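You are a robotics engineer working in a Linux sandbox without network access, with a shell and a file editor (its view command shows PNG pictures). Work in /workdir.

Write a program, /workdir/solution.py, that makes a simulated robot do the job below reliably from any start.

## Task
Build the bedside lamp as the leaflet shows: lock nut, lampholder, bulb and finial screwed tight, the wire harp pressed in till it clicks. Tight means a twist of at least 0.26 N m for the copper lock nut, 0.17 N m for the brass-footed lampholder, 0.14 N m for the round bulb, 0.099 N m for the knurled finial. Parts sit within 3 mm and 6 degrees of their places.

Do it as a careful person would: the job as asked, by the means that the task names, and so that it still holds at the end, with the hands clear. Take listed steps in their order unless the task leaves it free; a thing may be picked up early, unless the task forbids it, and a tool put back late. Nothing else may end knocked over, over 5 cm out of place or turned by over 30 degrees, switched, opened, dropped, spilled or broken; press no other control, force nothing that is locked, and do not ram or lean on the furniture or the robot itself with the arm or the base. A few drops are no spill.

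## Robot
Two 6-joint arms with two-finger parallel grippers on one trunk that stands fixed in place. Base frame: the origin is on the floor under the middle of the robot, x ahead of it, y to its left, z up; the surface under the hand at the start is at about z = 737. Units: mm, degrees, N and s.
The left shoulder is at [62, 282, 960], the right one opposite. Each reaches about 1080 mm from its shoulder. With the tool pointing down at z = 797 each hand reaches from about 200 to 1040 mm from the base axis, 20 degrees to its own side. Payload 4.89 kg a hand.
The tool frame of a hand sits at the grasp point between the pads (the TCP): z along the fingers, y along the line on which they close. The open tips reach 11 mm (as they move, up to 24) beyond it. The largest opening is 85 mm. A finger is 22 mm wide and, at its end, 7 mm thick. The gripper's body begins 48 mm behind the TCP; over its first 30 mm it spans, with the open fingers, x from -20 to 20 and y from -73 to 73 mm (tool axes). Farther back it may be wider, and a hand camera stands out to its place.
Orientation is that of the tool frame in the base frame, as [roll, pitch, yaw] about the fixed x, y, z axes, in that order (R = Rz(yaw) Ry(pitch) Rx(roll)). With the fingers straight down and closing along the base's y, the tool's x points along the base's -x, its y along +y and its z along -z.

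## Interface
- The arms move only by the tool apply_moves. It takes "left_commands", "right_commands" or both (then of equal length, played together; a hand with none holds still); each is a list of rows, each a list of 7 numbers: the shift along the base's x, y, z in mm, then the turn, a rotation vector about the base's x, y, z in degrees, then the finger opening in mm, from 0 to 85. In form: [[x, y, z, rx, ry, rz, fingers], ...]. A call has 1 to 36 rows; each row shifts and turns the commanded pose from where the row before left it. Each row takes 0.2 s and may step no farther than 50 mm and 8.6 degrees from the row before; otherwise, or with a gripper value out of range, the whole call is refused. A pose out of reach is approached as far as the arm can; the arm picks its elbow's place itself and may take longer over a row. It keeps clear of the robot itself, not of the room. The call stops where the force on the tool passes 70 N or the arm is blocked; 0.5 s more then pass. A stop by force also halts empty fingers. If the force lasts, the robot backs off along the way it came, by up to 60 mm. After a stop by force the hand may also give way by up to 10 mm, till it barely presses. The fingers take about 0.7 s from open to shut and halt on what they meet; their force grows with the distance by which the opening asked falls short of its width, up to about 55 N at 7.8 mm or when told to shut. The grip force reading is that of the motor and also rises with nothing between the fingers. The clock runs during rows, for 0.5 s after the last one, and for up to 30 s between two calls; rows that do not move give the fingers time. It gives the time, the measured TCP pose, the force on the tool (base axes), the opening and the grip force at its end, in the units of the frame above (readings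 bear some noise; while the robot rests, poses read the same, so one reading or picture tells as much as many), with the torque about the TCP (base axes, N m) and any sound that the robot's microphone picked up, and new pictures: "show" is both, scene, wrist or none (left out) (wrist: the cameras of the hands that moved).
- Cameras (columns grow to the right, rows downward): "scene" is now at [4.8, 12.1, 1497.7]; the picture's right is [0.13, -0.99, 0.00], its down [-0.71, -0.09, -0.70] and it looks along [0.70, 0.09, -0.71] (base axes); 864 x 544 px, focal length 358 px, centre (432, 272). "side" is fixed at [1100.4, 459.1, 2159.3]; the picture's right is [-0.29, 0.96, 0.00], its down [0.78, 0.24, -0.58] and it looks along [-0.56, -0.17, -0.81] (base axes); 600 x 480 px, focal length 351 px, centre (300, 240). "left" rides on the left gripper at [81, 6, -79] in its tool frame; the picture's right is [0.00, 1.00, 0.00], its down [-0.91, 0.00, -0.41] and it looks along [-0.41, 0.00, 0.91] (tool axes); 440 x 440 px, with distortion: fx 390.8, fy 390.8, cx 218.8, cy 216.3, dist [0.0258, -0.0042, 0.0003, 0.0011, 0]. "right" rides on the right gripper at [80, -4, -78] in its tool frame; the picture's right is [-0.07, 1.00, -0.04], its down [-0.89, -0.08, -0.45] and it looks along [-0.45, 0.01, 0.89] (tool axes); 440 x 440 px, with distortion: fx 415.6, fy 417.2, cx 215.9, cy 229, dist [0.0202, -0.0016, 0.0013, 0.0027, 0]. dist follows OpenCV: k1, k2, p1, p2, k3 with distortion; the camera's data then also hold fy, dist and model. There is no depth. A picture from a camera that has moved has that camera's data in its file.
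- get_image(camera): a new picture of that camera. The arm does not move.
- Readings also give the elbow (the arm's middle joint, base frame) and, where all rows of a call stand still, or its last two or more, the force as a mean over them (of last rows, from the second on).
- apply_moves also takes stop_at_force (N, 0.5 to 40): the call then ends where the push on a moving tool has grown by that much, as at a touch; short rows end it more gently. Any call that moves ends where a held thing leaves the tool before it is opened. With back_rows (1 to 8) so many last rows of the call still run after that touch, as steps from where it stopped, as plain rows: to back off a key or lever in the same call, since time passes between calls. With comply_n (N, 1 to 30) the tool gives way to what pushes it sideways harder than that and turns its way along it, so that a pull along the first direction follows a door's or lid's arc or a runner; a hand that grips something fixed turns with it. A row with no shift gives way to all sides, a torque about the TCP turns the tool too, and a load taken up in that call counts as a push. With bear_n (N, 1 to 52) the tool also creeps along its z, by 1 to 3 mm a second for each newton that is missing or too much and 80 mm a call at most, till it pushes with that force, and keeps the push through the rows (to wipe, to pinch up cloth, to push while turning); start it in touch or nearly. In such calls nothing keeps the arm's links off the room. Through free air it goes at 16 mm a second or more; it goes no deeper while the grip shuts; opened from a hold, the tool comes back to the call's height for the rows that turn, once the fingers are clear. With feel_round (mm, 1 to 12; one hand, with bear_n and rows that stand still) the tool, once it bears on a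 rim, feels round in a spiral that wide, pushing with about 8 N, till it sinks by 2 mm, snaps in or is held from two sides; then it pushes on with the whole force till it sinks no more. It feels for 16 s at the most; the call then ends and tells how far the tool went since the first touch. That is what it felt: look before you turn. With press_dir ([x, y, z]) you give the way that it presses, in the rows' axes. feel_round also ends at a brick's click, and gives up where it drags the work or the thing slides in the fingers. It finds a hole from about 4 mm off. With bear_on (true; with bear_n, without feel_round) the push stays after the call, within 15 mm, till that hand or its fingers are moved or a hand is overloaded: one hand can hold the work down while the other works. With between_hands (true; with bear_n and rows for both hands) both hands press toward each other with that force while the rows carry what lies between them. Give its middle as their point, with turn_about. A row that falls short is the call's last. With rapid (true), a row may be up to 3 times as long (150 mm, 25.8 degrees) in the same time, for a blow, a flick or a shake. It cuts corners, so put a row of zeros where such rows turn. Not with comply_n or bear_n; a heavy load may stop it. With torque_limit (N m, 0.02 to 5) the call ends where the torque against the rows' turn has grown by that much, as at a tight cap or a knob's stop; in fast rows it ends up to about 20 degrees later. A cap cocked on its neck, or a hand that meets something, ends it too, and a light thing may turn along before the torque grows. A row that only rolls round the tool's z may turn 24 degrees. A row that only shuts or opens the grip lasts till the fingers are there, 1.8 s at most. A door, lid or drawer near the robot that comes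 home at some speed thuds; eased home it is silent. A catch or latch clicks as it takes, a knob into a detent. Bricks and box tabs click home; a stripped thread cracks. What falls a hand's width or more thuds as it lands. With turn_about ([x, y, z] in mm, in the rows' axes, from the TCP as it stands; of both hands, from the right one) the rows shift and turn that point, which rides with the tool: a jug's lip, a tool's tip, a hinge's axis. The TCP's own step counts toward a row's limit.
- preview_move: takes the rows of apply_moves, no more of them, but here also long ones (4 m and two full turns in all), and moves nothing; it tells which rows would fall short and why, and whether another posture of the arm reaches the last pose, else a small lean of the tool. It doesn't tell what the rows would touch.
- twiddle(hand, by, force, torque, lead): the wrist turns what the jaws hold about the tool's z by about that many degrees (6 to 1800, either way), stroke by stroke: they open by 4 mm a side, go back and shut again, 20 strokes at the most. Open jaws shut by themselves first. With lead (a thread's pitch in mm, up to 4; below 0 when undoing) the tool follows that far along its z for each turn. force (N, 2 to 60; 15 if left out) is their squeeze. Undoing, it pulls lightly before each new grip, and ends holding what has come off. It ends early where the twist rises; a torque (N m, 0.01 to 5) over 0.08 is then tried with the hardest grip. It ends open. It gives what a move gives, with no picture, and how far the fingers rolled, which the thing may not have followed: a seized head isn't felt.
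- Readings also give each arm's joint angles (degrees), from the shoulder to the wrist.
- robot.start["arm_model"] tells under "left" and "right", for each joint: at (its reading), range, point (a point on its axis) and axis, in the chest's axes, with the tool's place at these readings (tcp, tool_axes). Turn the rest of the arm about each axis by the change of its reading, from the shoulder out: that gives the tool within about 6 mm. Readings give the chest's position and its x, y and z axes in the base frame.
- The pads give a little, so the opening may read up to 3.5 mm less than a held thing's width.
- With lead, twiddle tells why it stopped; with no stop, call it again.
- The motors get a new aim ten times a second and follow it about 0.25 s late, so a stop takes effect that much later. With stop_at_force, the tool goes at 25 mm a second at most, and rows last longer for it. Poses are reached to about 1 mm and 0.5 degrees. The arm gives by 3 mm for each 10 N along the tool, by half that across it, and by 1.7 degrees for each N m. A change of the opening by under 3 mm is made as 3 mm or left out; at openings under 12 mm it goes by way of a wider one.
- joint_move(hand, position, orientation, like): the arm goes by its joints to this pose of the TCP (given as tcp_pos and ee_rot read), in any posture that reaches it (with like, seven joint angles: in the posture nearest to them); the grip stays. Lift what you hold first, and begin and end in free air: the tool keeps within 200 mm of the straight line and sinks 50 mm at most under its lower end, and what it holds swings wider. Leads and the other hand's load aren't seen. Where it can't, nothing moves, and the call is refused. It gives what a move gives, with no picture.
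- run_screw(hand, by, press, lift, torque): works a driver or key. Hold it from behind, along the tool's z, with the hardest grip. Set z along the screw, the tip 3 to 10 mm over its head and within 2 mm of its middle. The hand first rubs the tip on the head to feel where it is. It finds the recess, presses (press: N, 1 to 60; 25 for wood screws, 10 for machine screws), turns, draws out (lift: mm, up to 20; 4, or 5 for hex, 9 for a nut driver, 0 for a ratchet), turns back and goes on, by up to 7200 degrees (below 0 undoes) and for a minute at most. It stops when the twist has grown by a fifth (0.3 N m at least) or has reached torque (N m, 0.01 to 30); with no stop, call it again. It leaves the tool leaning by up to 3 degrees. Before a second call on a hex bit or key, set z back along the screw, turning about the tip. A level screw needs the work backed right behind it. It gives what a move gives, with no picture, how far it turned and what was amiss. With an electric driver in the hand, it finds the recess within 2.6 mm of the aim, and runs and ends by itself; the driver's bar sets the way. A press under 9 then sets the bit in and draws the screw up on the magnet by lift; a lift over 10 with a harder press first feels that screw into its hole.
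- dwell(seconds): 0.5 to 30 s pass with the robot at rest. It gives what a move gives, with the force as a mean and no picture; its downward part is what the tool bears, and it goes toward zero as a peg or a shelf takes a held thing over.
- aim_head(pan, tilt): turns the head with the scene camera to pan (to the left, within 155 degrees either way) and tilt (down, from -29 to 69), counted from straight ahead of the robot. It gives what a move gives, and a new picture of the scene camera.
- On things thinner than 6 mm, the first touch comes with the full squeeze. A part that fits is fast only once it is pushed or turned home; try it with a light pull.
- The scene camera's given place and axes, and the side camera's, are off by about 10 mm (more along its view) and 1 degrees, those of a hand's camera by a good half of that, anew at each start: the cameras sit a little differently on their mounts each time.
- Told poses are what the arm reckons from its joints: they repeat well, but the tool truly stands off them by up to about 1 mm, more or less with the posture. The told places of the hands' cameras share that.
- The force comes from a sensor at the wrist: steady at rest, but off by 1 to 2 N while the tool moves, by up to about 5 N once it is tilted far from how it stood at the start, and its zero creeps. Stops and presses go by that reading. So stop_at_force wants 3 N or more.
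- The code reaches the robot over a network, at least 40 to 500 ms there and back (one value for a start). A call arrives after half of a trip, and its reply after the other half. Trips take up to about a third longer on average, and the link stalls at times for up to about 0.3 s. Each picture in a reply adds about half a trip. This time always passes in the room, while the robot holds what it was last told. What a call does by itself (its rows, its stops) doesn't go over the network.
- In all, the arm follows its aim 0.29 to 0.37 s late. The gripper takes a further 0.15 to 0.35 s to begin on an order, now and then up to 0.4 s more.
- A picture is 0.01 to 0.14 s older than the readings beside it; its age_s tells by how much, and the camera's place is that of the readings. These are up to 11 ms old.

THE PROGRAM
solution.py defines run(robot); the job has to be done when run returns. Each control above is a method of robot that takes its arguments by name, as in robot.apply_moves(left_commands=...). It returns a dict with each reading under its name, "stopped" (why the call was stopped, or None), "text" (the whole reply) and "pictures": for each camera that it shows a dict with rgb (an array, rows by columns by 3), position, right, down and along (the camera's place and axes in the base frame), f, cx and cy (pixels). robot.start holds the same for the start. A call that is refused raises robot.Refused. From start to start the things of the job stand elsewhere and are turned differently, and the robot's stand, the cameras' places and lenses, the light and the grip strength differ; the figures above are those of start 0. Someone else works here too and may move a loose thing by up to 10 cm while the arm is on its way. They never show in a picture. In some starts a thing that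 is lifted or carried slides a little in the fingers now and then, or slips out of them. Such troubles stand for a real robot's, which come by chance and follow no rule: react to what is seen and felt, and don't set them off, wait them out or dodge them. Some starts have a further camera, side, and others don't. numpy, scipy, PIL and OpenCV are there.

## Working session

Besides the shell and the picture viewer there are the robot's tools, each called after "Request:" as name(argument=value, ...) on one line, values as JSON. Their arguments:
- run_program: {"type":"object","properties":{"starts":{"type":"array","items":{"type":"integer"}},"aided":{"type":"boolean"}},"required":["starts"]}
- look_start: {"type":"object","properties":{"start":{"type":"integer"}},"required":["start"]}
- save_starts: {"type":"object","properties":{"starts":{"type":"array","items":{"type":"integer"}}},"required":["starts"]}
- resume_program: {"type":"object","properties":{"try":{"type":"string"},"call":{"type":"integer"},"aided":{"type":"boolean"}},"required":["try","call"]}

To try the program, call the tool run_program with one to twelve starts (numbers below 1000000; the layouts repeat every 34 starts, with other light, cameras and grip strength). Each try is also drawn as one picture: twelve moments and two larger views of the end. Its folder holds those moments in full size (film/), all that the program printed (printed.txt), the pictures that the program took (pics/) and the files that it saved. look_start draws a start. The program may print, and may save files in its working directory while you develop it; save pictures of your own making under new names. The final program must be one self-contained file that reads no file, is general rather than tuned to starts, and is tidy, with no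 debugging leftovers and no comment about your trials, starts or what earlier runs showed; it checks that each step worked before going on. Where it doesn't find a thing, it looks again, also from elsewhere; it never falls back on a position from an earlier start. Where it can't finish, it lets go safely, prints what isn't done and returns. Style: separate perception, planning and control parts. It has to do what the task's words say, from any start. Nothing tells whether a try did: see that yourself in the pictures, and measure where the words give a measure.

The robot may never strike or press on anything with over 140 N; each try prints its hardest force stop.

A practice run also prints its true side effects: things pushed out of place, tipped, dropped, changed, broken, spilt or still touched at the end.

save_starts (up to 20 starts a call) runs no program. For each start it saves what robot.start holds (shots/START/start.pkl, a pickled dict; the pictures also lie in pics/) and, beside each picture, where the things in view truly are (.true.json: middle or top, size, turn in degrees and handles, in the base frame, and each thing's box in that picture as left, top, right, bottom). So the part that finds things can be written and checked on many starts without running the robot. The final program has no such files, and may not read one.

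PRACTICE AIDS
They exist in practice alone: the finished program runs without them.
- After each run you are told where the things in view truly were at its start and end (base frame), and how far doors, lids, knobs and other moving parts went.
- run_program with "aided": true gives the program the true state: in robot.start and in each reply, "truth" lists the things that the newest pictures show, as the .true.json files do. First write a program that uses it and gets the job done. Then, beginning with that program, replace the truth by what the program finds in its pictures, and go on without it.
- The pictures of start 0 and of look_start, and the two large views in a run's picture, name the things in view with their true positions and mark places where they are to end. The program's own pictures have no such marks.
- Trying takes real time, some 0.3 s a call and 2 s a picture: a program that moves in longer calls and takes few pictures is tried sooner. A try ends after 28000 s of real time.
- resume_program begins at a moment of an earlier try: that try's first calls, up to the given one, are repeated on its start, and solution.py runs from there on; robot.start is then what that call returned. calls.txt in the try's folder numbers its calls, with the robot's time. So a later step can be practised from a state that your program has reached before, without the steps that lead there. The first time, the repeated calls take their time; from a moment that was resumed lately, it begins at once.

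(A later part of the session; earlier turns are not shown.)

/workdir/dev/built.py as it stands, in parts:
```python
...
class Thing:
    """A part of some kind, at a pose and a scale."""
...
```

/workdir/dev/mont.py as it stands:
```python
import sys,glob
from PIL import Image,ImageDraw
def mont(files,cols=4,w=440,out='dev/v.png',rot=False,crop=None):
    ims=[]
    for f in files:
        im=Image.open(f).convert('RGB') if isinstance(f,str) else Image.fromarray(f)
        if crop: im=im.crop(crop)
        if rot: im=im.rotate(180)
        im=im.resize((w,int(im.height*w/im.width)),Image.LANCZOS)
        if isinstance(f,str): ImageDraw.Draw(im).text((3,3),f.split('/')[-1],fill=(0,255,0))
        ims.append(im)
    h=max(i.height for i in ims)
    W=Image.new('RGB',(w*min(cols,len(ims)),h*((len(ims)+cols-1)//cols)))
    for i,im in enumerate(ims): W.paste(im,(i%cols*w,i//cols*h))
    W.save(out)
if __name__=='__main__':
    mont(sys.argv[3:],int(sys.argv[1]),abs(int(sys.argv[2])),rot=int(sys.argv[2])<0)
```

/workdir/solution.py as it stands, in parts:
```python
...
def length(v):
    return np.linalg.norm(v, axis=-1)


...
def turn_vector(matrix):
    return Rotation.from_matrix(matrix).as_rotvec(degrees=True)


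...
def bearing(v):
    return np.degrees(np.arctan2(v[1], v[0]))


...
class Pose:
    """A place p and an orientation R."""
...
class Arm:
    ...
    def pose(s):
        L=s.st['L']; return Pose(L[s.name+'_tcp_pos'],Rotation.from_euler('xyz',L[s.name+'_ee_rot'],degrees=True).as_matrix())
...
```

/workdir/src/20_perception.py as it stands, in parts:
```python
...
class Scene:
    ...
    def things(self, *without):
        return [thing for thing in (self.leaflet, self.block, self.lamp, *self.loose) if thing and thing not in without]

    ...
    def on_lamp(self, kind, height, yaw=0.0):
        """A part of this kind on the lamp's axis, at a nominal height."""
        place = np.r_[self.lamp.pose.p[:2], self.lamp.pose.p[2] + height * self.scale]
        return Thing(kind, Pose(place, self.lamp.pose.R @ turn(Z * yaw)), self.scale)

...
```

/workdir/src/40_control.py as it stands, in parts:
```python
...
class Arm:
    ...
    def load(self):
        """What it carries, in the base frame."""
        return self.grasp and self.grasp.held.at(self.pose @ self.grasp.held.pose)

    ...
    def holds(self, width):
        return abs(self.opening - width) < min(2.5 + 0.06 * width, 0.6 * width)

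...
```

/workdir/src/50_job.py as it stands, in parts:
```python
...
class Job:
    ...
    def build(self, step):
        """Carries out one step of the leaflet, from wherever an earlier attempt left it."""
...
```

```bash
cd /workdir && cat src/50_job.py; cat dev/data.py
```

```text
# ======================================================================================
# The job
# ======================================================================================

ATTEMPTS = 7  # at each step
SEARCH_ORDER = ('shade', 'harp', 'cup', 'barrel', 'ball', 'cone', 'nut', 'ring', 'bulb', 'lampholder', 'saddle',
                'sleeve', 'finial')  # the most telling first, so that they are not taken for others


class Job:
    def __init__(self, robot):
        readings = dict(robot.start)
        self.arms = {hand: Arm(robot, readings, hand) for hand in SIDES}
        self.scene = Scene()
        self.steps = list(STEPS)  # those still to do
        self.mounted = None  # the part of the present step, once it is on the lamp
        self.at_lamp = False  # whether the lamp has been worked on since it was last checked
        self.last_seen = None  # where a part was when it went missing
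        self.harp_home = None

    # ---- Moving about

    def travel(self, arm, goal, opening=None):
        """Takes the arm to a pose, after the other has made way unless it holds something."""
        other = self.arms[other_hand(arm.hand)]
        if not other.grasp and length(other.pose.p - parking(other.hand).p) > 10:
            self.drive(other, parking(other.hand))
        self.drive(arm, goal, opening)

    def drive(self, arm, goal, opening=None):
        other = self.arms[other_hand(arm.hand)]
        legs = plan_route(Terrain(self.scene), arm.hand, arm.pose, goal, opening or arm.opening,
                          arm.grasp and arm.grasp.held, posture(other.hand, other.pose, slack=180).spheres)
        if not legs:
            raise Snag(f'the {arm.hand} hand has no free way')
        if opening and abs(opening - arm.fingers) > 2:
            if len(legs) > 1 and legs[0].plumb:
                arm.follow([legs.pop(0)])
            arm.set_fingers(opening)
        arm.follow(legs, 0.75 if arm.grasp else 1)
        if arm.grasp and not arm.holds(arm.grasp.width):
            raise Snag(f'the {arm.grasp.held.kind.name} has slipped')

    def rise(self, arm):
        """Lifts the hand straight up to where it can look at what is under it."""
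        rise = max((up for up in range(15, HOVER + 1, 10) if posture(arm.hand, arm.pose.shifted(Z * up), 3)), default=10)
        arm.follow([Leg(arm.pose, arm.pose.shifted(Z * rise))], 0.5)

    def look_from(self, hand, poses):
        views = []
        for pose in poses:
            self.travel(self.arms[hand], pose, WIDE_OPEN)
            views.append(self.arms[hand].look())
        return views

    def look_at(self, target, distance, tilts=(-15, 10, 35), count=2):
        return self.look_from(*plan_looks(self.scene, target, distance, tilts, count))

    def sweep(self):
        """Pictures of the whole kit."""
        top = max((thing.points[:, 2].max() for thing in self.scene.things(self.scene.leaflet)), default=0)
        height = max(self.scene.table + 310, top + 40)
        return [view for hand in ('right', 'left') for view in self.look_from(hand, survey_poses(hand, height))]

    # ---- Finding things

    def survey(self):
        """Calibrates the cameras and finds the table, the fixtures, the lamp's foot and the parts."""
        scene = self.scene = Scene()
        views = self.sweep()
        by_camera = {arm.camera: [view for view in views if view.camera is arm.camera] for arm in self.arms.values()}
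        spots = np.vstack([calibrate(*pair) for pair in by_camera.items()])
        for pair in by_camera.items():
            balance(*pair)
        scene.leaflet = find_leaflet(spots, scene.table)
        search = Search(views, scene.things())
        score, scene.lamp = search.find(KINDS['foot'], scene, (0,), Freedom((15, 15, 10), scale=0.04))
        if score < LIKELY:
            raise Snag("the lamp's foot is not to be seen")
        scene.table, scene.scale = scene.lamp.pose.p[2], scene.lamp.scale
        search.claim(scene.lamp)
        score, scene.block = search.find(KINDS['block'], scene, (0,))
        if score < LIKELY:
            raise Snag("the harp's block is not to be seen")
        search.claim(scene.block)
        doubtful = self.collect(search, fallen=False)
        scene.refine(by_camera)
        self.confirm(doubtful)
        self.restock()
        scene.area = cv2.convexHull(np.vstack([thing.footprint for thing in scene.things(scene.leaflet)]))

    def missing(self):
        """The kinds of the parts that are still needed and whose place is not known."""
        known = [*self.scene.loose, self.mounted, *(arm.load for arm in self.arms.values())]
        lacking = Counter(step.kind for step in self.steps) - Counter(thing.kind for thing in known if thing)
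        return sorted(lacking.elements(), key=lambda kind: SEARCH_ORDER.index(kind.name))

    def collect(self, search, fallen):
        """Adds the missing parts that the search finds to the scene; returns those of which it is not sure."""
        doubtful = []
        for kind in self.missing():
            score, thing = harp_in(self.scene.block, search.sight) if kind.name == 'harp' else (0, None)
            if score < LIKELY:
                score, thing = search.find(kind, self.scene, kind.rests + kind.fallen * fallen)
            if score > LIKELY:
                self.scene.swap(None, thing)
                if score > SURE:
                    search.claim(thing)
                else:
                    doubtful.append(thing)
        return doubtful

    def confirm(self, doubtful):
        """Looks closely at doubtful finds, and keeps what bears the look."""
        scene = self.scene
        for thing in doubtful:
            views = self.look_at(thing.middle, 170)
            search = Search(views, scene.things(*doubtful))
            fitted = search.sight.fit(thing, resting_freedom(thing))
            score, found = max((search.sight.score(fitted), fitted),
                               search.find(thing.kind, scene, thing.kind.rests + thing.kind.fallen), key=first)
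            scene.swap(thing, found if score > CONFIRMED else None)
            if score <= CONFIRMED:
                scene.mistaken.append(thing)

    def restock(self):
        """Finds the missing parts: round where one was last seen, then all over the table, then from closer by."""
        scene = self.scene
        rounds = [self.sweep] + [partial(self.look_at, spot, 240) for spot in search_spots(scene)]
        if self.last_seen is not None:
            rounds.insert(0, partial(self.look_at, np.r_[self.last_seen[:2], scene.table], 330, count=3))
        for take_views in rounds:
            if self.missing():
                search = Search(take_views(), scene.things())
                for _ in range(3):
                    doubtful = self.collect(search, fallen=True)
                    self.confirm(doubtful)
                    if not doubtful:
                        break
        self.last_seen, scene.mistaken = None, []
        if self.missing():
            raise Snag(f'the {self.missing()[0].name} is not to be seen')

    def check_lamp(self, step):
        """Finds the lamp again, and the present step's part if that is on it."""
        scene = self.scene
        views = self.look_at(scene.lamp.place(Z * (step.landing + step.kind.shape.height)), 240, (30, 10), 3)
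        backing, lamp = locate_lamp(Sight(views, scene.things(scene.lamp)), scene.lamp)
        if backing < BACKED / 2:
            backing, lamp = Search(self.sweep(), scene.things(scene.lamp)).find(scene.lamp.kind, scene, (0,))
        if backing < BACKED / 2:
            raise Snag('the lamp does not stand where it can be seen')
        scene.lamp = lamp
        score, part = find_on_lamp(Sight(views, [lamp]), scene, step)
        self.mounted, self.at_lamp = part if score > CONFIRMED else None, False

    # ---- Handling parts

    def take(self, grasp):
        """Hovers over a part, aims afresh by what it sees there, and grips it; returns the arm."""
        scene, arm, thing = self.scene, self.arms[grasp.hand], grasp.thing
        self.travel(arm, grasp.tool.shifted(Z * HOVER), grasp.opening)
        seen = sight_resting(Sight([arm.look()], scene.things(thing)), thing)
        if thing is scene.lamp:
            self.at_lamp, scene.lamp = True, seen or thing
        else:
            scene.swap(thing, seen)
        self.last_seen = thing.middle
        grasp = seen and length(seen.handle - thing.handle) < 6 and regrasp(grasp, seen, scene.table)
        if not grasp or Leg(arm.pose, grasp.tool).steps(1e9, 12) > 1:
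            raise Snag(f'the {thing.kind.name} is not where it was')
        arm.close_on(grasp)
        scene.swap(seen, None)
        if thing.kind.name == 'harp' and not self.harp_home and not seen.lying:
            self.harp_home = seen.pose
        return arm

    def sight_load(self, arm, views):
        backing, held = locate_held(views, arm.grasp.held)
        if backing > BACKED:
            arm.grasp = replace(arm.grasp, held=held)

    def leave(self, arm, expected):
        """Lets go of the part and looks whether it rests as expected."""
        scene = self.scene
        arm.let_go()
        self.last_seen = expected.middle
        self.rise(arm)
        scene.swap(None, sight_resting(Sight([arm.look()], scene.things()), expected))

    def set_down(self, arm, goal):
        self.travel(arm, arm.grasp.tool_for(goal).shifted(Z * 30))
        self.sight_load(arm, [arm.look()])
        arm.settle(arm.grasp.tool_for(goal).shifted(Z * 25))
        arm.feel(arm.pose.shifted(-Z * 29), slowly=9)
        self.leave(arm, comes_to_rest(arm.load, self.scene.table))

    def shift(self, move):
        """Moves a part to another spot, or turns it where it lies by closing the fingers on it."""
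        arm = self.take(move.grasp)
        if move.goal:
            self.rise(arm)
            self.set_down(arm, move.goal)
        else:
            self.leave(arm, arm.load)

    def put_back(self, arm):
        """Frees a hand: the harp goes back into its block, anything else on a free spot."""
        scene, load = self.scene, arm.load
        if load.kind.name == 'foot' or not arm.holds(arm.grasp.width) and arm.opening < arm.grasp.width:
            self.last_seen = load.middle
            arm.let_go()
        elif load.kind.name == 'harp' and self.harp_home:
            mouth = self.harp_home.shifted(Z * (BLOCK.height - HARP_IN_BLOCK[2]) * scene.scale)
            self.travel(arm, arm.grasp.tool_for(mouth).shifted(Z * 12))
            self.sight_load(arm, [arm.look()])
            enter(arm, mouth, 6)
            lower(arm, self.harp_home.p[2])
            self.leave(arm, arm.load)
        else:
            terrain = Terrain(scene)
            rest = comes_to_rest(arm.grasp.thing, scene.table)
            options = plan_set_down(terrain, free_spots(scene, terrain, load.reach), arm.grasp, rest.pose.R)
            self.set_down(arm, options[0][1] if options else arm.grasp.thing.pose)

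    def make_room(self, thing):
        """Frees a part that no hand can get at: holds the harp aside, or moves a neighbour away."""
        scene = self.scene
        near = sorted((other for other in scene.loose if other is not thing
                       and length(other.middle - thing.middle) < other.reach + 130),
                      key=lambda other: length(other.middle - thing.middle) - other.reach)
        for other in near:
            moves = other.kind.name == 'harp' and plan_harp_aside(scene, other, thing)
            if moves:
                helper = self.take(moves[0].grasp)
                self.rise(helper)
                self.travel(helper, helper.grasp.tool_for(moves[0].goal))
                self.shift(moves[1])
                return self.put_back(helper)
        for other in near:
            move = other.kind.name != 'harp' and plan_shifting(scene, plan_grasps(scene, other))
            if move:
                return self.shift(move)
        self.last_seen = thing.middle
        scene.swap(thing, None)
        raise Snag(f'no hand can get at the {thing.kind.name}')

    # ---- Building

    def bring_lamp_near(self, clear_way):
        """Draws the lamp to where a hand can work on it from above; moves parts out of its way only if asked to."""
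        scene = self.scene
        for _ in range(12):
            if reach_of(scene.lamp.pose.p)[0] < WORKING_REACH:
                break
            site, in_way = plan_site(scene)
            if site is None or (in_way and not clear_way):
                break
            scene.site = site
            if in_way:
                move = next(filter(None, (plan_shifting(scene, plan_grasps(scene, part)) for part in in_way)), None)
                self.shift(move) if move else self.make_room(in_way[0])
            else:
                self.slide_lamp(site)
        scene.site = None

    def slide_lamp(self, site):
        scene = self.scene
        grasp = plan_sliding(scene, site)
        if not grasp:
            raise Snag('no hand can move the lamp')
        arm = self.take(grasp)
        height = arm.pose.p[2]
        arm.shift(arm.give(Z * 14) + Z * 4)
        blocked = arm.feel(arm.pose.shifted((site - scene.lamp.pose.p) * [1, 1, 0]), force=3 * TOUCH)
        arm.shift(arm.give(-Z * 14) + Z * (height - arm.pose.p[2]))
        scene.lamp = scene.lamp.at(Pose(np.r_[arm.load.handle[:2], scene.lamp.pose.p[2]], scene.lamp.pose.R))
        arm.let_go()
        self.rise(arm)
        if blocked:
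            raise Snag('the lamp met something on its way')
        self.at_lamp = False

    def fetch(self, step):
        """Gets the step's part into a hand so that it can go on the lamp; returns the arm."""
        scene = self.scene
        for _ in range(8):
            self.restock()
            parts = [thing for thing in scene.loose if thing.kind is step.kind]
            moves = [move for move in (plan_part(scene, step, part) for part in parts) if move]
            move = min(moves, key=lambda option: (option.goal is not None, option.grasp.cost), default=None)
            if move and not move.goal and not move.grasp.nudges:
                arm = self.take(move.grasp)
                self.rise(arm)
                return arm
            if move:
                self.shift(move)
            elif reach_of(scene.lamp.pose.p)[0] > WORKING_REACH and plan_grasps(scene, parts[0]):
                self.bring_lamp_near(clear_way=True)
            else:
                self.make_room(parts[0])
        raise Snag(f'the {step.kind.name} cannot be brought into a good grip')

    def sight_lamp(self, arm, views):
        """Updates the lamp's place and the part's place in the hand from the same pictures."""
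        scene = self.scene
        self.sight_load(arm, views[-2:] if len(views) < 3 else views[-1:])
        backing, lamp = locate_lamp(Sight(views), scene.lamp)
        if backing < BACKED:
            raise Snag('the lamp is not where it was')
        scene.lamp = lamp

    def put_on(self, step, arm):
        """Brings the held part over the lamp, lines it up by sight, sets it on and lets go."""
        scene, kind = self.scene, step.kind
        cost, yaw = plan_seating(scene, Terrain(scene), step, arm.grasp)
        if cost == np.inf:
            raise Snag(f'the {kind.name} lies badly in the hand')
        views = []
        for pose in plan_sightings(scene, arm.grasp, scene.on_lamp(kind, step.entry, yaw)):
            self.travel(arm, pose)
            views.append(arm.look())
        self.at_lamp = True
        self.sight_lamp(arm, views)
        self.travel(arm, arm.grasp.tool_for(scene.on_lamp(kind, scene.lamp.shape.height + 25, yaw).pose))
        if scene.lamp.shape.height > step.entry + 10:
            if arm.feel(arm.grasp.tool_for(scene.on_lamp(kind, step.entry + 9, yaw).pose), slowly=0):
                raise Snag(f'the {kind.name} met the lamp too early')
            self.sight_lamp(arm, views + [arm.look()])
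        mouth = scene.on_lamp(kind, step.entry, yaw).pose
        if kind.perches:
            start_thread(arm, mouth, step.thread)
        else:
            enter(arm, mouth, 5)
            if kind.name != 'harp':
                lower(arm, scene.on_lamp(kind, step.landing).pose.p[2])
            elif not press_till_click(arm):
                raise Snag('the harp did not click')
        arm.let_go()
        self.rise(arm)
        score, self.mounted = find_on_lamp(Sight([arm.look()], [scene.lamp]), scene, step)
        if score < CONFIRMED or not sits_right(scene, step, self.mounted):
            self.check_lamp(step)

    def screw_home(self, step):
        """Centres a hand on the part that rests on its thread and screws it tight."""
        scene, thread = self.scene, step.thread
        grasp = plan_screwing(scene, self.mounted)
        arm = self.arms[grasp.hand]
        self.at_lamp = True
        self.travel(arm, grasp.tool.turned(turn(-Z * 110), grasp.tool.p).shifted(Z * 35), grasp.opening + 20)
        views = [arm.look()]
        for _ in range(2):
            arm.roll(-120, 23)
            arm.rest()
            views.append(arm.look())
        part = centre_on_lamp(Sight(views), scene, self.mounted)
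        grasp = plan_screwing(scene, part)
        arm.settle(Pose(grasp.tool.p + Z * 35, tool_axes(tool_yaw(arm.pose))))
        if arm.feel(Pose(grasp.tool.p, arm.pose.R)):
            raise Snag(f'the hand met something above the {step.kind.name}')
        arm.settle(Pose(grasp.tool.p, tool_axes(tool_yaw(arm.pose))))
        twist = screw_down(arm, grasp, thread, thread.travel / thread.pitch * 360 - 300 * step.kind.perches)
        arm.set_fingers(grasp.opening + 10)
        self.rise(arm)
        score, self.mounted = find_on_lamp(Sight([arm.look()], [scene.lamp]), scene, step)
        if score < CONFIRMED or not sits_right(scene, step, self.mounted, home=True):
            self.check_lamp(step)
        if not self.mounted or not sits_right(scene, step, self.mounted, home=True):
            raise Snag(f'the {step.kind.name} is tight but not down on its seat')
        print(f'The {step.kind.name} is tight at {twist:.2f} N m.')

    def build(self, step):
        """Carries out one step of the leaflet, from wherever an earlier attempt left it."""
        scene = self.scene
        if self.mounted and not sits_right(scene, step, self.mounted):
            scene.swap(None, self.mounted)
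            self.mounted = None
        if not self.mounted:
            if not scene.lamp.kind.period:
                self.bring_lamp_near(clear_way=step.kind.name == 'saddle')
            self.put_on(step, self.fetch(step))
            if not self.mounted or not sits_right(scene, step, self.mounted):
                raise Snag(f'the {step.kind.name} does not sit in its place')
        if step.thread:
            self.screw_home(step)
        scene.lamp = scene.lamp_with(step.kind, step.seat, self.mounted.pose.R)
        self.steps, self.mounted, self.at_lamp = self.steps[1:], None, False

    def free_hands(self):
        for arm in sorted(self.arms.values(), key=lambda one: bool(one.grasp and one.load.kind.name == 'harp')):
            if arm.grasp:
                self.put_back(arm)
            elif arm.fingers < arm.opening - 1:
                arm.set_fingers(arm.opening + FINGER_ROOM)

    def persist(self, action):
        """Tries an action till it works, putting things in order between the attempts; tells whether it did."""
        for _ in range(ATTEMPTS):
            try:
                self.free_hands()
                if self.at_lamp:
                    self.check_lamp(self.steps[0])
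                action()
                return True
            except Snag as snag:
                print(f'Snag: {snag}.')
        return False

    def withdraw(self):
        """Lets go of everything and takes the hands clear."""
        for action in (self.free_hands, *(partial(self.drive, arm, parking(hand)) for hand, arm in self.arms.items())):
            try:
                action()
            except Snag as snag:
                print(f'Snag while clearing the hands: {snag}.')

    def run(self):
        going = self.persist(self.survey)
        while going and self.steps:
            going = self.persist(partial(self.build, self.steps[0]))
        self.withdraw()
        print('Not done: ' + ', '.join(step.kind.name for step in self.steps) + '.' if self.steps else 'The lamp is built.')


def run(robot):
    Job(robot).run()
import sys,glob,pickle,os,time,numpy as np,cv2
sys.path.insert(0,'/workdir/dev')
np.set_printoptions(suppress=True,precision=2,linewidth=170)
from mont import mont
_src=''.join(open(f).read() for f in sorted(glob.glob('/workdir/src/*.py')))
open(f'/tmp/built{os.getpid()}.py','w').write(_src);os.replace(f'/tmp/built{os.getpid()}.py','/workdir/dev/built.py')
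from built import *
import built
NAMES={'round lamp foot':'foot','brass foot cup':'cup','maple barrel':'barrel','brass ring':'ring','glazed ball':'ball','walnut cone':'cone','black neck sleeve':'sleeve','harp saddle':'saddle','linen shade':'shade','copper lock nut':'nut','brass-footed lampholder':'lampholder','round bulb':'bulb','wire harp':'harp','knurled finial':'finial'}
RUNS=[f'runs/015_start{i}' for i in range(1,5)]+[f'runs/016_start{i}' for i in range(5,17)]
def mkview(l,cams):
    h=l['cam'];S=l['state']
    v=View(l['pic'],cams[h],Pose(S[h+'_tcp_pos'],Rotation.from_euler('xyz',S[h+'_ee_rot'],degrees=True).as_matrix()),S[h+'_grip_width']);v.l=l;return v
def load(run,recal=False):
    L=[l for l in pickle.load(open(run+'/log.pkl','rb')) if l['cam'] in('left','right')]
    if '005' in run: L=L[9:]
    cams={h:Camera() for h in('left','right')}
    f=run+'/cal.pkl'
    if recal or not os.path.exists(f):
        V=[mkview(l,cams) for l in L];C={}
        for h in cams:
            pts=calibrate(cams[h],[v for v in V if v.camera is cams[h]]);C[h]=(cams[h].mount.p,cams[h].mount.R,pts)
        pickle.dump(C,open(f,'wb'))
    C=pickle.load(open(f,'rb'))
    for h in cams: cams[h].mount=Pose(*C[h][:2]);cams[h].spots=C[h][2]
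    V=[mkview(l,cams) for l in L]
    for h in cams: balance(cams[h],[v for v in V if v.camera is cams[h] and v.l['tag']!='leaflet'])
    T={}
    for l in L:
        for t in l['truth']:
            if t['name'] in NAMES: T[NAMES[t['name']],tuple(t['centre']) if 'ring' in t['name'] else 0]=t
    return V,[(k[0],t) for k,t in T.items()],cams
def overlay(view,things,centre=None,N=400,covers=(),gain=1.5,half=None):
    th=things[0];px,d=view.project((th.middle if centre is None else centre)[None]);half=(half or th.reach*1.15)*view.focal[0]/d[0];z=N/2/half
    M=np.array([[-z,0,N/2+z*px[0,0]],[0,-z,N/2+z*px[0,1]]])
    im=cv2.warpAffine(view.rgb,M,(N,N),flags=cv2.INTER_CUBIC);im=np.clip(255*(im/255.)**(1/gain),0,255).astype('u1')
    for t in things:
        for p in Outline(t,view,covers).pixels@M[:,:2].T+M[:,2]:
            u,v=int(round(p[0])),int(round(p[1]))
            if 0<u<N-1 and 0<v<N-1: im[v-1:v+1,u-1:u+1]=(255,0,255)
    return im
def from_truth(n,t,scale,V,yaws=None):
    "fit starting at the true place"
    k=KINDS[n];best=None;S=Sight(V)
    if yaws is None: yaws=range(0,360,20) if t['tilt']>20 else range(0,120,10) if n=='shade' else [t['yaw']]
    for yaw in yaws:
        R=turn(Z*yaw)@turn(Y*(t['tilt'] if t['tilt']>20 else 0));th=Thing(k,Pose(t['centre']-R@k.shape.middle*scale,R),scale)
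        e=S.evidence(th);sc=np.average(e[:,1],weights=e[:,0])
        if best is None or sc>best[0]:best=(sc,th)
    return best[1]
```

```bash
cd /workdir && ls runs runs/014_* && head -c 1500 runs/014_*/calls.txt; echo; tail -n 3 runs/014_*/calls.txt | cut -c1-300; ls runs/014_*/pics | head; cat dev/mont.py; pgrep -af t6.py; python3 -c "import pyflakes" 
```

```text
runs:
002_start1
004_start0
005_start0
006_start0
007_start0
008_start0
009_start0
010_start0
011_start0
012_start0
013_start0
014_start0
015_start1
015_start2
015_start3
015_start4
016_start10
016_start11
016_start12
016_start13
016_start14
016_start15
016_start16
016_start5
016_start6
016_start7
016_start8
016_start9

runs/014_start0:
calls.txt
film
film.png
log.pkl
pics
printed.txt
solution.py
1 1.7 s apply_moves
2 4.2 s apply_moves
3 6.1 s apply_moves
4 7.4 s apply_moves
5 9.1 s apply_moves
6 10.4 s apply_moves
7 12.7 s apply_moves
8 15.9 s apply_moves
9 17.4 s apply_moves
10 18.7 s apply_moves
11 18.8 s get_image
12 21.7 s apply_moves
13 21.7 s get_image
14 24.9 s apply_moves
15 26.5 s apply_moves
16 27.6 s apply_moves
17 29.7 s apply_moves
18 31.6 s apply_moves
19 32.9 s apply_moves
20 32.9 s get_image
21 35.2 s apply_moves
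22 36.5 s apply_moves
23 36.6 s get_image
24 39.7 s apply_moves
25 47.2 s apply_moves
26 47.3 s get_image
27 48.6 s apply_moves
28 50.5 s apply_moves
29 50.6 s get_image
30 52.7 s apply_moves
31 52.8 s get_image
32 58.9 s apply_moves
33 60.6 s apply_moves
34 61.6 s apply_moves
35 63.7 s apply_moves
36 65.6 s apply_moves
37 66.9 s apply_moves
38 66.9 s get_image
39 68.5 s apply_moves
40 69.7 s apply_moves
41 69.8 s get_image
42 72.9 s apply_moves
43 80.2 s apply_moves
44 80.3 s get_image
45 81.6 s apply_moves
46 83.5 s apply_moves
47 83.6 s get_image
48 89.9 s apply_moves
49 90.0 s get_image
50 96.1 s apply_moves
51 97.8 s apply_moves
52 98.8 s apply_moves
53 101.1 s apply_moves
54 103.0 s apply_moves
55 104.3 s apply_moves
56 104.3 s get_image
57 105.9 s apply_moves
58 107.2 s apply_moves
59 107.2 s get_image
60 110.3 s apply_moves
61 116.5 s apply_moves
62 116.6 s get_image
63 117.9 s apply_moves
64 119.6 s apply_moves
65 119.7 s get_image
66 125.0 s apply_moves
67 126.9 s apply_moves
68 127.0 s get_image
69 129.7 s apply_moves
70 131.4 s ap
461 862.4 s get_image
462 865.9 s apply_moves
463 866.0 s get_image
452_scene.json
452_scene.png
458_right.json
458_right.png
463_right.json
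463_right.png
466_right.json
466_right.png
470_right.json
470_right.png
import sys,glob
from PIL import Image,ImageDraw
def mont(files,cols=4,w=440,out='dev/v.png',rot=False,crop=None):
    ims=[]
    for f in files:
        im=Image.open(f).convert('RGB') if isinstance(f,str) else Image.fromarray(f)
        if crop: im=im.crop(crop)
        if rot: im=im.rotate(180)
        im=im.resize((w,int(im.height*w/im.width)),Image.LANCZOS)
        if isinstance(f,str): ImageDraw.Draw(im).text((3,3),f.split('/')[-1],fill=(0,255,0))
        ims.append(im)
    h=max(i.height for i in ims)
    W=Image.new('RGB',(w*min(cols,len(ims)),h*((len(ims)+cols-1)//cols)))
    for i,im in enumerate(ims): W.paste(im,(i%cols*w,i//cols*h))
    W.save(out)
if __name__=='__main__':
    mont(sys.argv[3:],int(sys.argv[1]),abs(int(sys.argv[2])),rot=int(sys.argv[2])<0)
3833 timeout 1500 python3 -u dev/t6.py range(34,68)
  File "<string>", line 1, in <module>
    import pyflakes
ModuleNotFoundError: No module named 'pyflakes'
```

```bash
cd /workdir && pkill -f dev/t6.py; cat > dev/hooks.py <<'EOF'


# ======== development hooks (not part of the final program) ========
import pickle as _pk, traceback as _tb, time as _tm, io as _io, zlib as _zl, base64 as _b64
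np.set_printoptions(suppress=True, precision=1, linewidth=200)
_NAMES={'round lamp foot':'foot','brass foot cup':'cup','maple barrel':'barrel','brass ring':'ring','glazed ball':'ball','walnut cone':'cone','black neck sleeve':'sleeve','harp saddle':'saddle','linen shade':'shade','copper lock nut':'nut','brass-footed lampholder':'lampholder','round bulb':'bulb','wire harp':'harp','knurled finial':'finial'}
class _D: n=0; f=None; truth=[]; clock=0; depth=0; looks=[]; job=None
def _log(*a):
    if _D.f is None: _D.f=open('log.txt','w',buffering=1)
    print(f'{_D.n:4d} {_D.clock:6.1f}',*a,file=_D.f)
def _fp(p): return f'{p.p} ax{np.round(p.axis*57.3,1)} yaw{bearing(p.R[:,0]):.1f}'
def _cmp(th):
    if th is None: return 'None'
    s=f'{th.kind.name} mid{th.middle} tilt{th.tilt:.1f} dir{bearing(th.pose.R[:,2 if th.lying else 0]):.0f}'
    c=[t for t in _D.truth if _NAMES.get(t['name'])==th.kind.name]
    if c:
        t=min(c,key=lambda t:length(np.array(t['centre'])-th.middle))
        s+=f" ERR{th.middle-t['centre']} Ttilt{t.get('tilt')} Tyaw{t.get('yaw')}"
    return s
class _Rob:
    def __init__(s,r): s._r=r; s.start=r.start; s.Refused=r.Refused
    def __getattr__(s,name):
        f=getattr(s._r,name)
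        def call(**k):
            try: r=f(**k)
            except Exception as e:
                _log('REFUSED',name,e,k); raise
            _D.n+=1; _D.clock=r.get('clock',_D.clock)
            if name=='get_image': _D.truth=r.get('truth') or []
            else:
                hs=[h for h in SIDES if h+'_commands' in k] or [k.get('hand','left')]
                for h in hs:
                    rows=np.array(k.get(h+'_commands',[[0]*7])); o={a:b for a,b in k.items() if 'commands' not in a}
                    x=[l for l in r['text'].splitlines() if any(w in l for w in('heard','reach','short','slid'))]
                    _log(f"    {h[0]}{len(rows):2d} d{rows[:,:6].sum(0)} g{rows[-1,6]} {o or ''} -> {np.array(r[h+'_tcp_pos'])} F{np.array(r[h+'_contact_force'])} Tz{r[h+'_wrist_torque'][2]:.2f} w{r[h+'_grip_width']} {r[h+'_gripper_force']}N",('STOP:'+r['stopped'][:30]) if r['stopped'] else '',*x)
            return r
        return call
_STATIC={id(v):('K',k) for k,v in KINDS.items()}
_STATIC.update({id(v):('S',i) for i,v in enumerate(STEPS)})
_STATIC.update({id(v.shape):('H',k) for k,v in KINDS.items()})
_STATIC.update({id(h):('O',(k,i)) for k,v in KINDS.items() for i,h in enumerate(v.holds)})
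class _P(_pk.Pickler):
    def persistent_id(s,o):
        if isinstance(o,_Rob): return ('R',0)
        if isinstance(o,type) and globals().get(o.__name__) is o and o.__module__==Pose.__module__: return ('C',o.__name__)
        return _STATIC.get(id(o))
class _U(_pk.Unpickler):
    robot=None
    def persistent_load(s,p):
        t,k=p
        return s.robot if t=='R' else globals()[k] if t=='C' else KINDS[k] if t=='K' else STEPS[k] if t=='S' else KINDS[k].shape if t=='H' else KINDS[k[0]].holds[k[1]]
Thing.__getstate__=lambda s:{k:v for k,v in s.__dict__.items() if k not in('points','footprint')}
def _dumps(o):
    b=_io.BytesIO(); _P(b).dump(o); return _zl.compress(b.getvalue(),1)
def _loads(b,robot=None):
    u=_U(_io.BytesIO(_zl.decompress(b))); u.robot=robot; return u.load()
def _wrap(owner,name,before=None,after=None):
    f=globals().get(name) if owner is None else getattr(owner,name,None)
    if f is None: return
    def g(*a,**k):
        if before:
            m=before(*a,**k)
            if m is not None: _log('>',name,m)
        t=_tm.process_time()
        try: r=f(*a,**k)
        except Snag as e:
            if not getattr(e,'logged',0): _log('!!SNAG in',name,e); e.logged=1
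            raise
        if after: _log('<',name,after(r,*a,**k),f'({_tm.process_time()-t:.1f}s)')
        return r
    if owner is None: globals()[name]=g
    else: setattr(owner,name,g)
def _fg(g): return g and f'{g.hand} {g.thing.kind.name} tool {_fp(g.tool)} lean{g.lean:.0f} cost{g.cost:.0f} held{g.held.pose.p}'
def _fm(m): return m and f'{_fg(m.grasp)} goal {m.goal and _fp(m.goal)}'
def _look(v,arm):
    _D.looks.append(dict(n=_D.n,hand=arm.hand,tool=arm.pose,opening=arm.opening,held=arm.grasp and arm.grasp.held.kind.name!='foot' and arm.grasp.held,truth=_D.truth)); return arm.hand
def _save(job,tag):
    open(f'state{_D.n:04d}_{tag}.pk','wb').write(_dumps(job)); open('looks.pk','wb').write(_dumps(_D.looks))
def _build(job,step):
    _save(job,step.kind.name)
    if _STOP and step.kind.name==_STOP: raise KeyboardInterrupt
    return f'=========== {step.kind.name}'
def _scene(r,job,*a): return f'table {job.scene.table:.1f} scale {job.scene.scale:.3f}\n'+'\n'.join('        '+_cmp(t) for t in job.scene.things())
def _install():
    _wrap(Arm,'look',None,_look)
    _wrap(Job,'build',_build)
    _wrap(Job,'survey',lambda j:'',_scene)
    _wrap(Job,'take',lambda j,g:_fg(g))
    for n in 'put_on screw_home check_lamp put_back make_room slide_lamp set_down sweep withdraw'.split(): _wrap(Job,n,lambda *a,**k:'')
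    _wrap(Job,'confirm',lambda j,d:[t.kind.name for t in d] or None)
    _wrap(Job,'sight_load',None,lambda r,j,arm,v:_cmp(arm.load))
    _wrap(Search,'find',None,lambda r,s,k,*a:f'{k.name} {r[0]:.2f} {_cmp(r[1])}')
    _wrap(Sight,'track',None,lambda r,s,t,*a,**k:f'{t.kind.name} backing {r[0]:.2f} hue {s.hue(r[1]):.2f} moved{r[1].handle-t.handle} turned{turn_vector(r[1].pose.R@t.pose.R.T)}')
    _wrap(None,'sight_resting',None,lambda r,*a:_cmp(r))
    _wrap(None,'locate_lamp',None,lambda r,s,l:f'{r[0]:.2f} moved{r[1].pose.p-l.pose.p} {_cmp(r[1])}')
    _wrap(None,'find_on_lamp',None,lambda r,s,sc,st,*a:f'{r[0]:.2f} over seat {r[1].pose.p[2]-sc.on_lamp(st.kind,st.seat).pose.p[2]:.1f} {_cmp(r[1])}')
    _wrap(None,'centre_on_lamp',None,lambda r,s,sc,p:f'moved{r.pose.p-p.pose.p} {_cmp(r)}')
    _wrap(None,'plan_part',None,lambda r,*a:_fm(r))
    _wrap(None,'plan_site',None,lambda r,*a:f'{r[0]} {[t.kind.name for t in r[1]]}')
    _wrap(None,'enter',lambda arm,m,d:_fp(m),lambda r,arm,m,d:f'at {arm.load.pose.p-m.p}')
    _wrap(None,'lower',None,lambda r,arm,h:f'over {arm.load.pose.p[2]-h:.1f}')
    for n in 'press_till_click start_thread tighten screw_down'.split(): _wrap(None,n,lambda *a,**k:'',lambda r,*a,**k:r)
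def run(robot):
    _install(); rob=_Rob(robot); t0=_tm.time()
    if _STATE:
        _D.n=_CALL; job=_loads(_b64.b64decode(_STATE),rob); fresh=Job(rob)
        for k,v in fresh.__dict__.items(): job.__dict__.setdefault(k,v)
        for k,v in fresh.scene.__dict__.items(): job.scene.__dict__.setdefault(k,v)
        for h,arm in job.arms.items():
            for k,v in fresh.arms[h].__dict__.items(): arm.__dict__.setdefault(k,v)
    else: job=Job(rob)
    try: job.run()
    except KeyboardInterrupt: print('stopped before',_STOP)
    except Exception: _log(_tb.format_exc()); print(_tb.format_exc()[-600:])
    finally:
        _save(job,'end'); print(f'calls {_D.n} clock {_D.clock:.0f} cpu {_tm.process_time():.0f}')
EOF
cat > dev/build.py <<'EOF'
"""usage: build.py [plain | dev [stop=NAME] [state=FILE]]"""
import sys,glob,base64,re,symtable,builtins
src=''.join(open(f).read() for f in sorted(glob.glob('/workdir/src/*.py')))
a=dict(x.split('=') for x in sys.argv[2:])
if sys.argv[1]=='dev':
    st=a.get('state');call=int(re.search(r'state(\d+)',st).group(1)) if st else 0
    src+=open('/workdir/dev/hooks.py').read()+f"\n_STOP={a.get('stop')!r}\n_CALL={call}\n_STATE={base64.b64encode(open(st,'rb').read()) if st else None!r}\n"
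    if st: print('resume at call',call)
top=symtable.symtable(src,'solution.py','exec');defined={s.get_name() for s in top.get_symbols() if s.is_assigned() or s.is_imported() or s.is_namespace()};used=set()
def walk(t):
    for s in t.get_symbols():
        if s.is_referenced() and (s.is_global() or t is top):
            used.add(s.get_name())
            if s.get_name() not in defined and not hasattr(builtins,s.get_name()): print('UNDEFINED',s.get_name(),'in',t.get_name())
        elif t is not top and t.get_type()=='function' and s.is_assigned() and not s.is_referenced() and s.get_name()!='_' and not any(s.get_name() in [q.get_name() for q in c.get_symbols()] for c in t.get_children()): print('unused local',s.get_name(),'in',t.get_name())
    for c in t.get_children(): walk(c)
walk(top)
if sys.argv[1]=='plain': print('unused:',defined-used-{'run'}); print('long lines:',[i+1 for i,l in enumerate(src.splitlines()) if len(l)>120])
open('/workdir/solution.py','w').write(src)
EOF
python3 dev/build.py plain && python3 dev/build.py dev stop=ball && time OMP_NUM_THREADS=1 python3 -c "import solution"
```

```text
unused local ring in lathe
unused local sharp in lathe
unused local side in genexpr
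unused local yaw in genexpr
unused local tip in finger_boxes
unused local half in finger_boxes
unused local elbow in posture
unused local faint in _slopes
unused local ray in of
unused local seen in __init__
unused local taken in find
unused local standing in refine
unused local anew in refine
unused local yaws in find_on_lamp
unused local inward in way_points
unused local hand in plan_shifting
unused local ahead in plan_sightings
unused local aside in plan_sightings
unused local side in plan_sightings
unused local pose in survey_poses
unused local along in search_spots
unused local readings in __init__
unused local height in sweep
unused: {'Step'}
long lines: [926, 1006, 1112, 1158, 1164, 1534, 1602, 1653, 1688, 1704, 1863, 2010, 2387]
unused local ring in lathe
unused local sharp in lathe
unused local side in genexpr
unused local yaw in genexpr
unused local tip in finger_boxes
unused local half in finger_boxes
unused local elbow in posture
unused local faint in _slopes
unused local ray in of
unused local seen in __init__
unused local taken in find
unused local standing in refine
unused local anew in refine
unused local yaws in find_on_lamp
unused local inward in way_points
unused local hand in plan_shifting
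unused local ahead in plan_sightings
unused local aside in plan_sightings
unused local side in plan_sightings
unused local pose in survey_poses
unused local along in search_spots
unused local readings in __init__
unused local height in sweep
unused local t0 in run
real	0m0.602s
user	0m0.571s
sys	0m0.028s
```

Request:
run_program(starts=[40,41], aided=true)

```text
start 40: the program ran to its end; ended at 442 s after 268 calls; force stops 0; side effects: none; picture: runs/017_start40/film.png
truly, at the start (base frame, mm): round lamp foot middle [858.0, 23.0, 837.0], turned 11.0 degrees; brass foot cup middle [758.0, 199.0, 754.0], turned 33.0 degrees; maple barrel middle [678.0, -36.0, 762.0], turned 23.0 degrees; brass ring middle [652.0, 327.0, 752.0], turned 124.0 degrees; glazed ball middle [789.0, -73.0, 769.0], turned 149.0 degrees; brass ring middle [645.0, 112.0, 752.0], turned 122.0 degrees; walnut cone middle [672.0, 25.0, 761.0], turned -88.0 degrees; black neck sleeve middle [704.0, 175.0, 755.0], turned -115.0 degrees; harp saddle middle [663.0, -186.0, 756.0], turned 52.0 degrees; linen shade middle [917.0, 207.0, 793.0], turned 81.0 degrees; copper lock nut middle [806.0, -168.0, 753.0], turned 72.0 degrees; brass-footed lampholder middle [829.0, 311.0, 763.0], turned 169.0 degrees; round bulb middle [937.0, -233.0, 765.0], turned 168.0 degrees; wire harp middle [894.0, -130.0, 816.0], turned -92.0 degrees; knurled finial middle [755.0, 93.0, 756.0], turned 12.0 degrees; lantern pane middle [656.0, 492.0, 813.0], turned -92.0 degrees
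truly, at the end (base frame, mm): round lamp foot middle [858.0, 23.0, 837.0], turned 11.0 degrees; brass foot cup middle [758.0, 199.0, 754.0], turned 33.0 degrees; maple barrel middle [678.0, -36.0, 762.0], turned 23.0 degrees; brass ring middle [652.0, 327.0, 752.0], turned 124.0 degrees; glazed ball middle [789.0, -73.0, 769.0], turned 149.0 degrees; brass ring middle [645.0, 112.0, 752.0], turned 122.0 degrees; walnut cone middle [672.0, 25.0, 761.0], turned -88.0 degrees; black neck sleeve middle [704.0, 175.0, 755.0], turned -115.0 degrees; harp saddle middle [663.0, -186.0, 756.0], turned 52.0 degrees; linen shade middle [917.0, 207.0, 793.0], turned 81.0 degrees; copper lock nut middle [806.0, -168.0, 753.0], turned 72.0 degrees; brass-footed lampholder middle [829.0, 311.0, 763.0], turned 169.0 degrees; round bulb middle [937.0, -233.0, 765.0], turned 168.0 degrees; wire harp middle [894.0, -130.0, 816.0], turned -92.0 degrees; knurled finial middle [755.0, 93.0, 756.0], turned 12.0 degrees; lantern pane middle [656.0, 492.0, 813.0], turned -92.0 degrees
Snag: the lamp's foot is not to be seen.
Snag: the lamp's foot is not to be seen.
Snag: the lamp's foot is not to be seen.
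Snag: the lamp's foot is not to be seen.
Snag: the lamp's foot is not to be seen.
Snag: the lamp's foot is not to be seen.
Snag: the lamp's foot is not to be seen.
Not done: cup, barrel, ring, ball, ring, cone, sleeve, saddle, nut, lampholder, bulb, harp, shade, finial.
calls 268 clock 442 cpu 74

start 41: the program ran to its end; ended at 505 s after 268 calls; force stops 0; side effects: none; picture: runs/017_start41/film.png
truly, at the start (base frame, mm): round lamp foot middle [816.0, 127.0, 840.0], turned -71.0 degrees; brass foot cup middle [838.0, 257.0, 755.0], turned -12.0 degrees; maple barrel middle [631.0, 28.0, 762.0], turned 45.0 degrees; brass ring middle [753.0, -9.0, 753.0], turned 110.0 degrees; glazed ball middle [601.0, 287.0, 770.0], turned -98.0 degrees; brass ring middle [903.0, 164.0, 753.0], turned -155.0 degrees; walnut cone middle [601.0, 365.0, 761.0], turned -147.0 degrees; black neck sleeve middle [740.0, 250.0, 756.0], turned -82.0 degrees; harp saddle middle [937.0, -175.0, 757.0], turned 156.0 degrees; linen shade middle [793.0, 389.0, 795.0], turned -110.0 degrees; copper lock nut middle [683.0, 244.0, 754.0], turned -163.0 degrees; brass-footed lampholder middle [672.0, 439.0, 764.0], turned 44.0 degrees; round bulb middle [779.0, -88.0, 765.0], turned -12.0 degrees; wire harp middle [874.0, -21.0, 817.0], turned -86.0 degrees; knurled finial middle [815.0, 0.0, 756.0], turned 71.0 degrees; lantern pane middle [658.0, 578.0, 810.0], turned -86.0 degrees
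truly, at the end (base frame, mm): round lamp foot middle [816.0, 127.0, 840.0], turned -71.0 degrees; brass foot cup middle [838.0, 257.0, 755.0], turned -12.0 degrees; maple barrel middle [631.0, 28.0, 762.0], turned 45.0 degrees; brass ring middle [753.0, -9.0, 753.0], turned 110.0 degrees; glazed ball middle [601.0, 287.0, 770.0], turned -98.0 degrees; brass ring middle [903.0, 164.0, 753.0], turned -155.0 degrees; walnut cone middle [601.0, 365.0, 761.0], turned -147.0 degrees; black neck sleeve middle [740.0, 250.0, 756.0], turned -82.0 degrees; harp saddle middle [937.0, -175.0, 757.0], turned 156.0 degrees; linen shade middle [793.0, 389.0, 795.0], turned -110.0 degrees; copper lock nut middle [683.0, 244.0, 754.0], turned -163.0 degrees; brass-footed lampholder middle [672.0, 439.0, 764.0], turned 44.0 degrees; round bulb middle [779.0, -88.0, 765.0], turned -12.0 degrees; wire harp middle [874.0, -21.0, 817.0], turned -86.0 degrees; knurled finial middle [815.0, 0.0, 756.0], turned 71.0 degrees; lantern pane middle [576.0, 572.0, 810.0], turned -86.0 degrees
Snag: the lamp's foot is not to be seen.
Snag: the lamp's foot is not to be seen.
Snag: the lamp's foot is not to be seen.
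Snag: the lamp's foot is not to be seen.
Snag: the lamp's foot is not to be seen.
Snag: the lamp's foot is not to be seen.
Snag: the lamp's foot is not to be seen.
Not done: cup, barrel, ring, ball, ring, cone, sleeve, saddle, nut, lampholder, bulb, harp, shade, finial.
calls 268 clock 505 cpu 51
```

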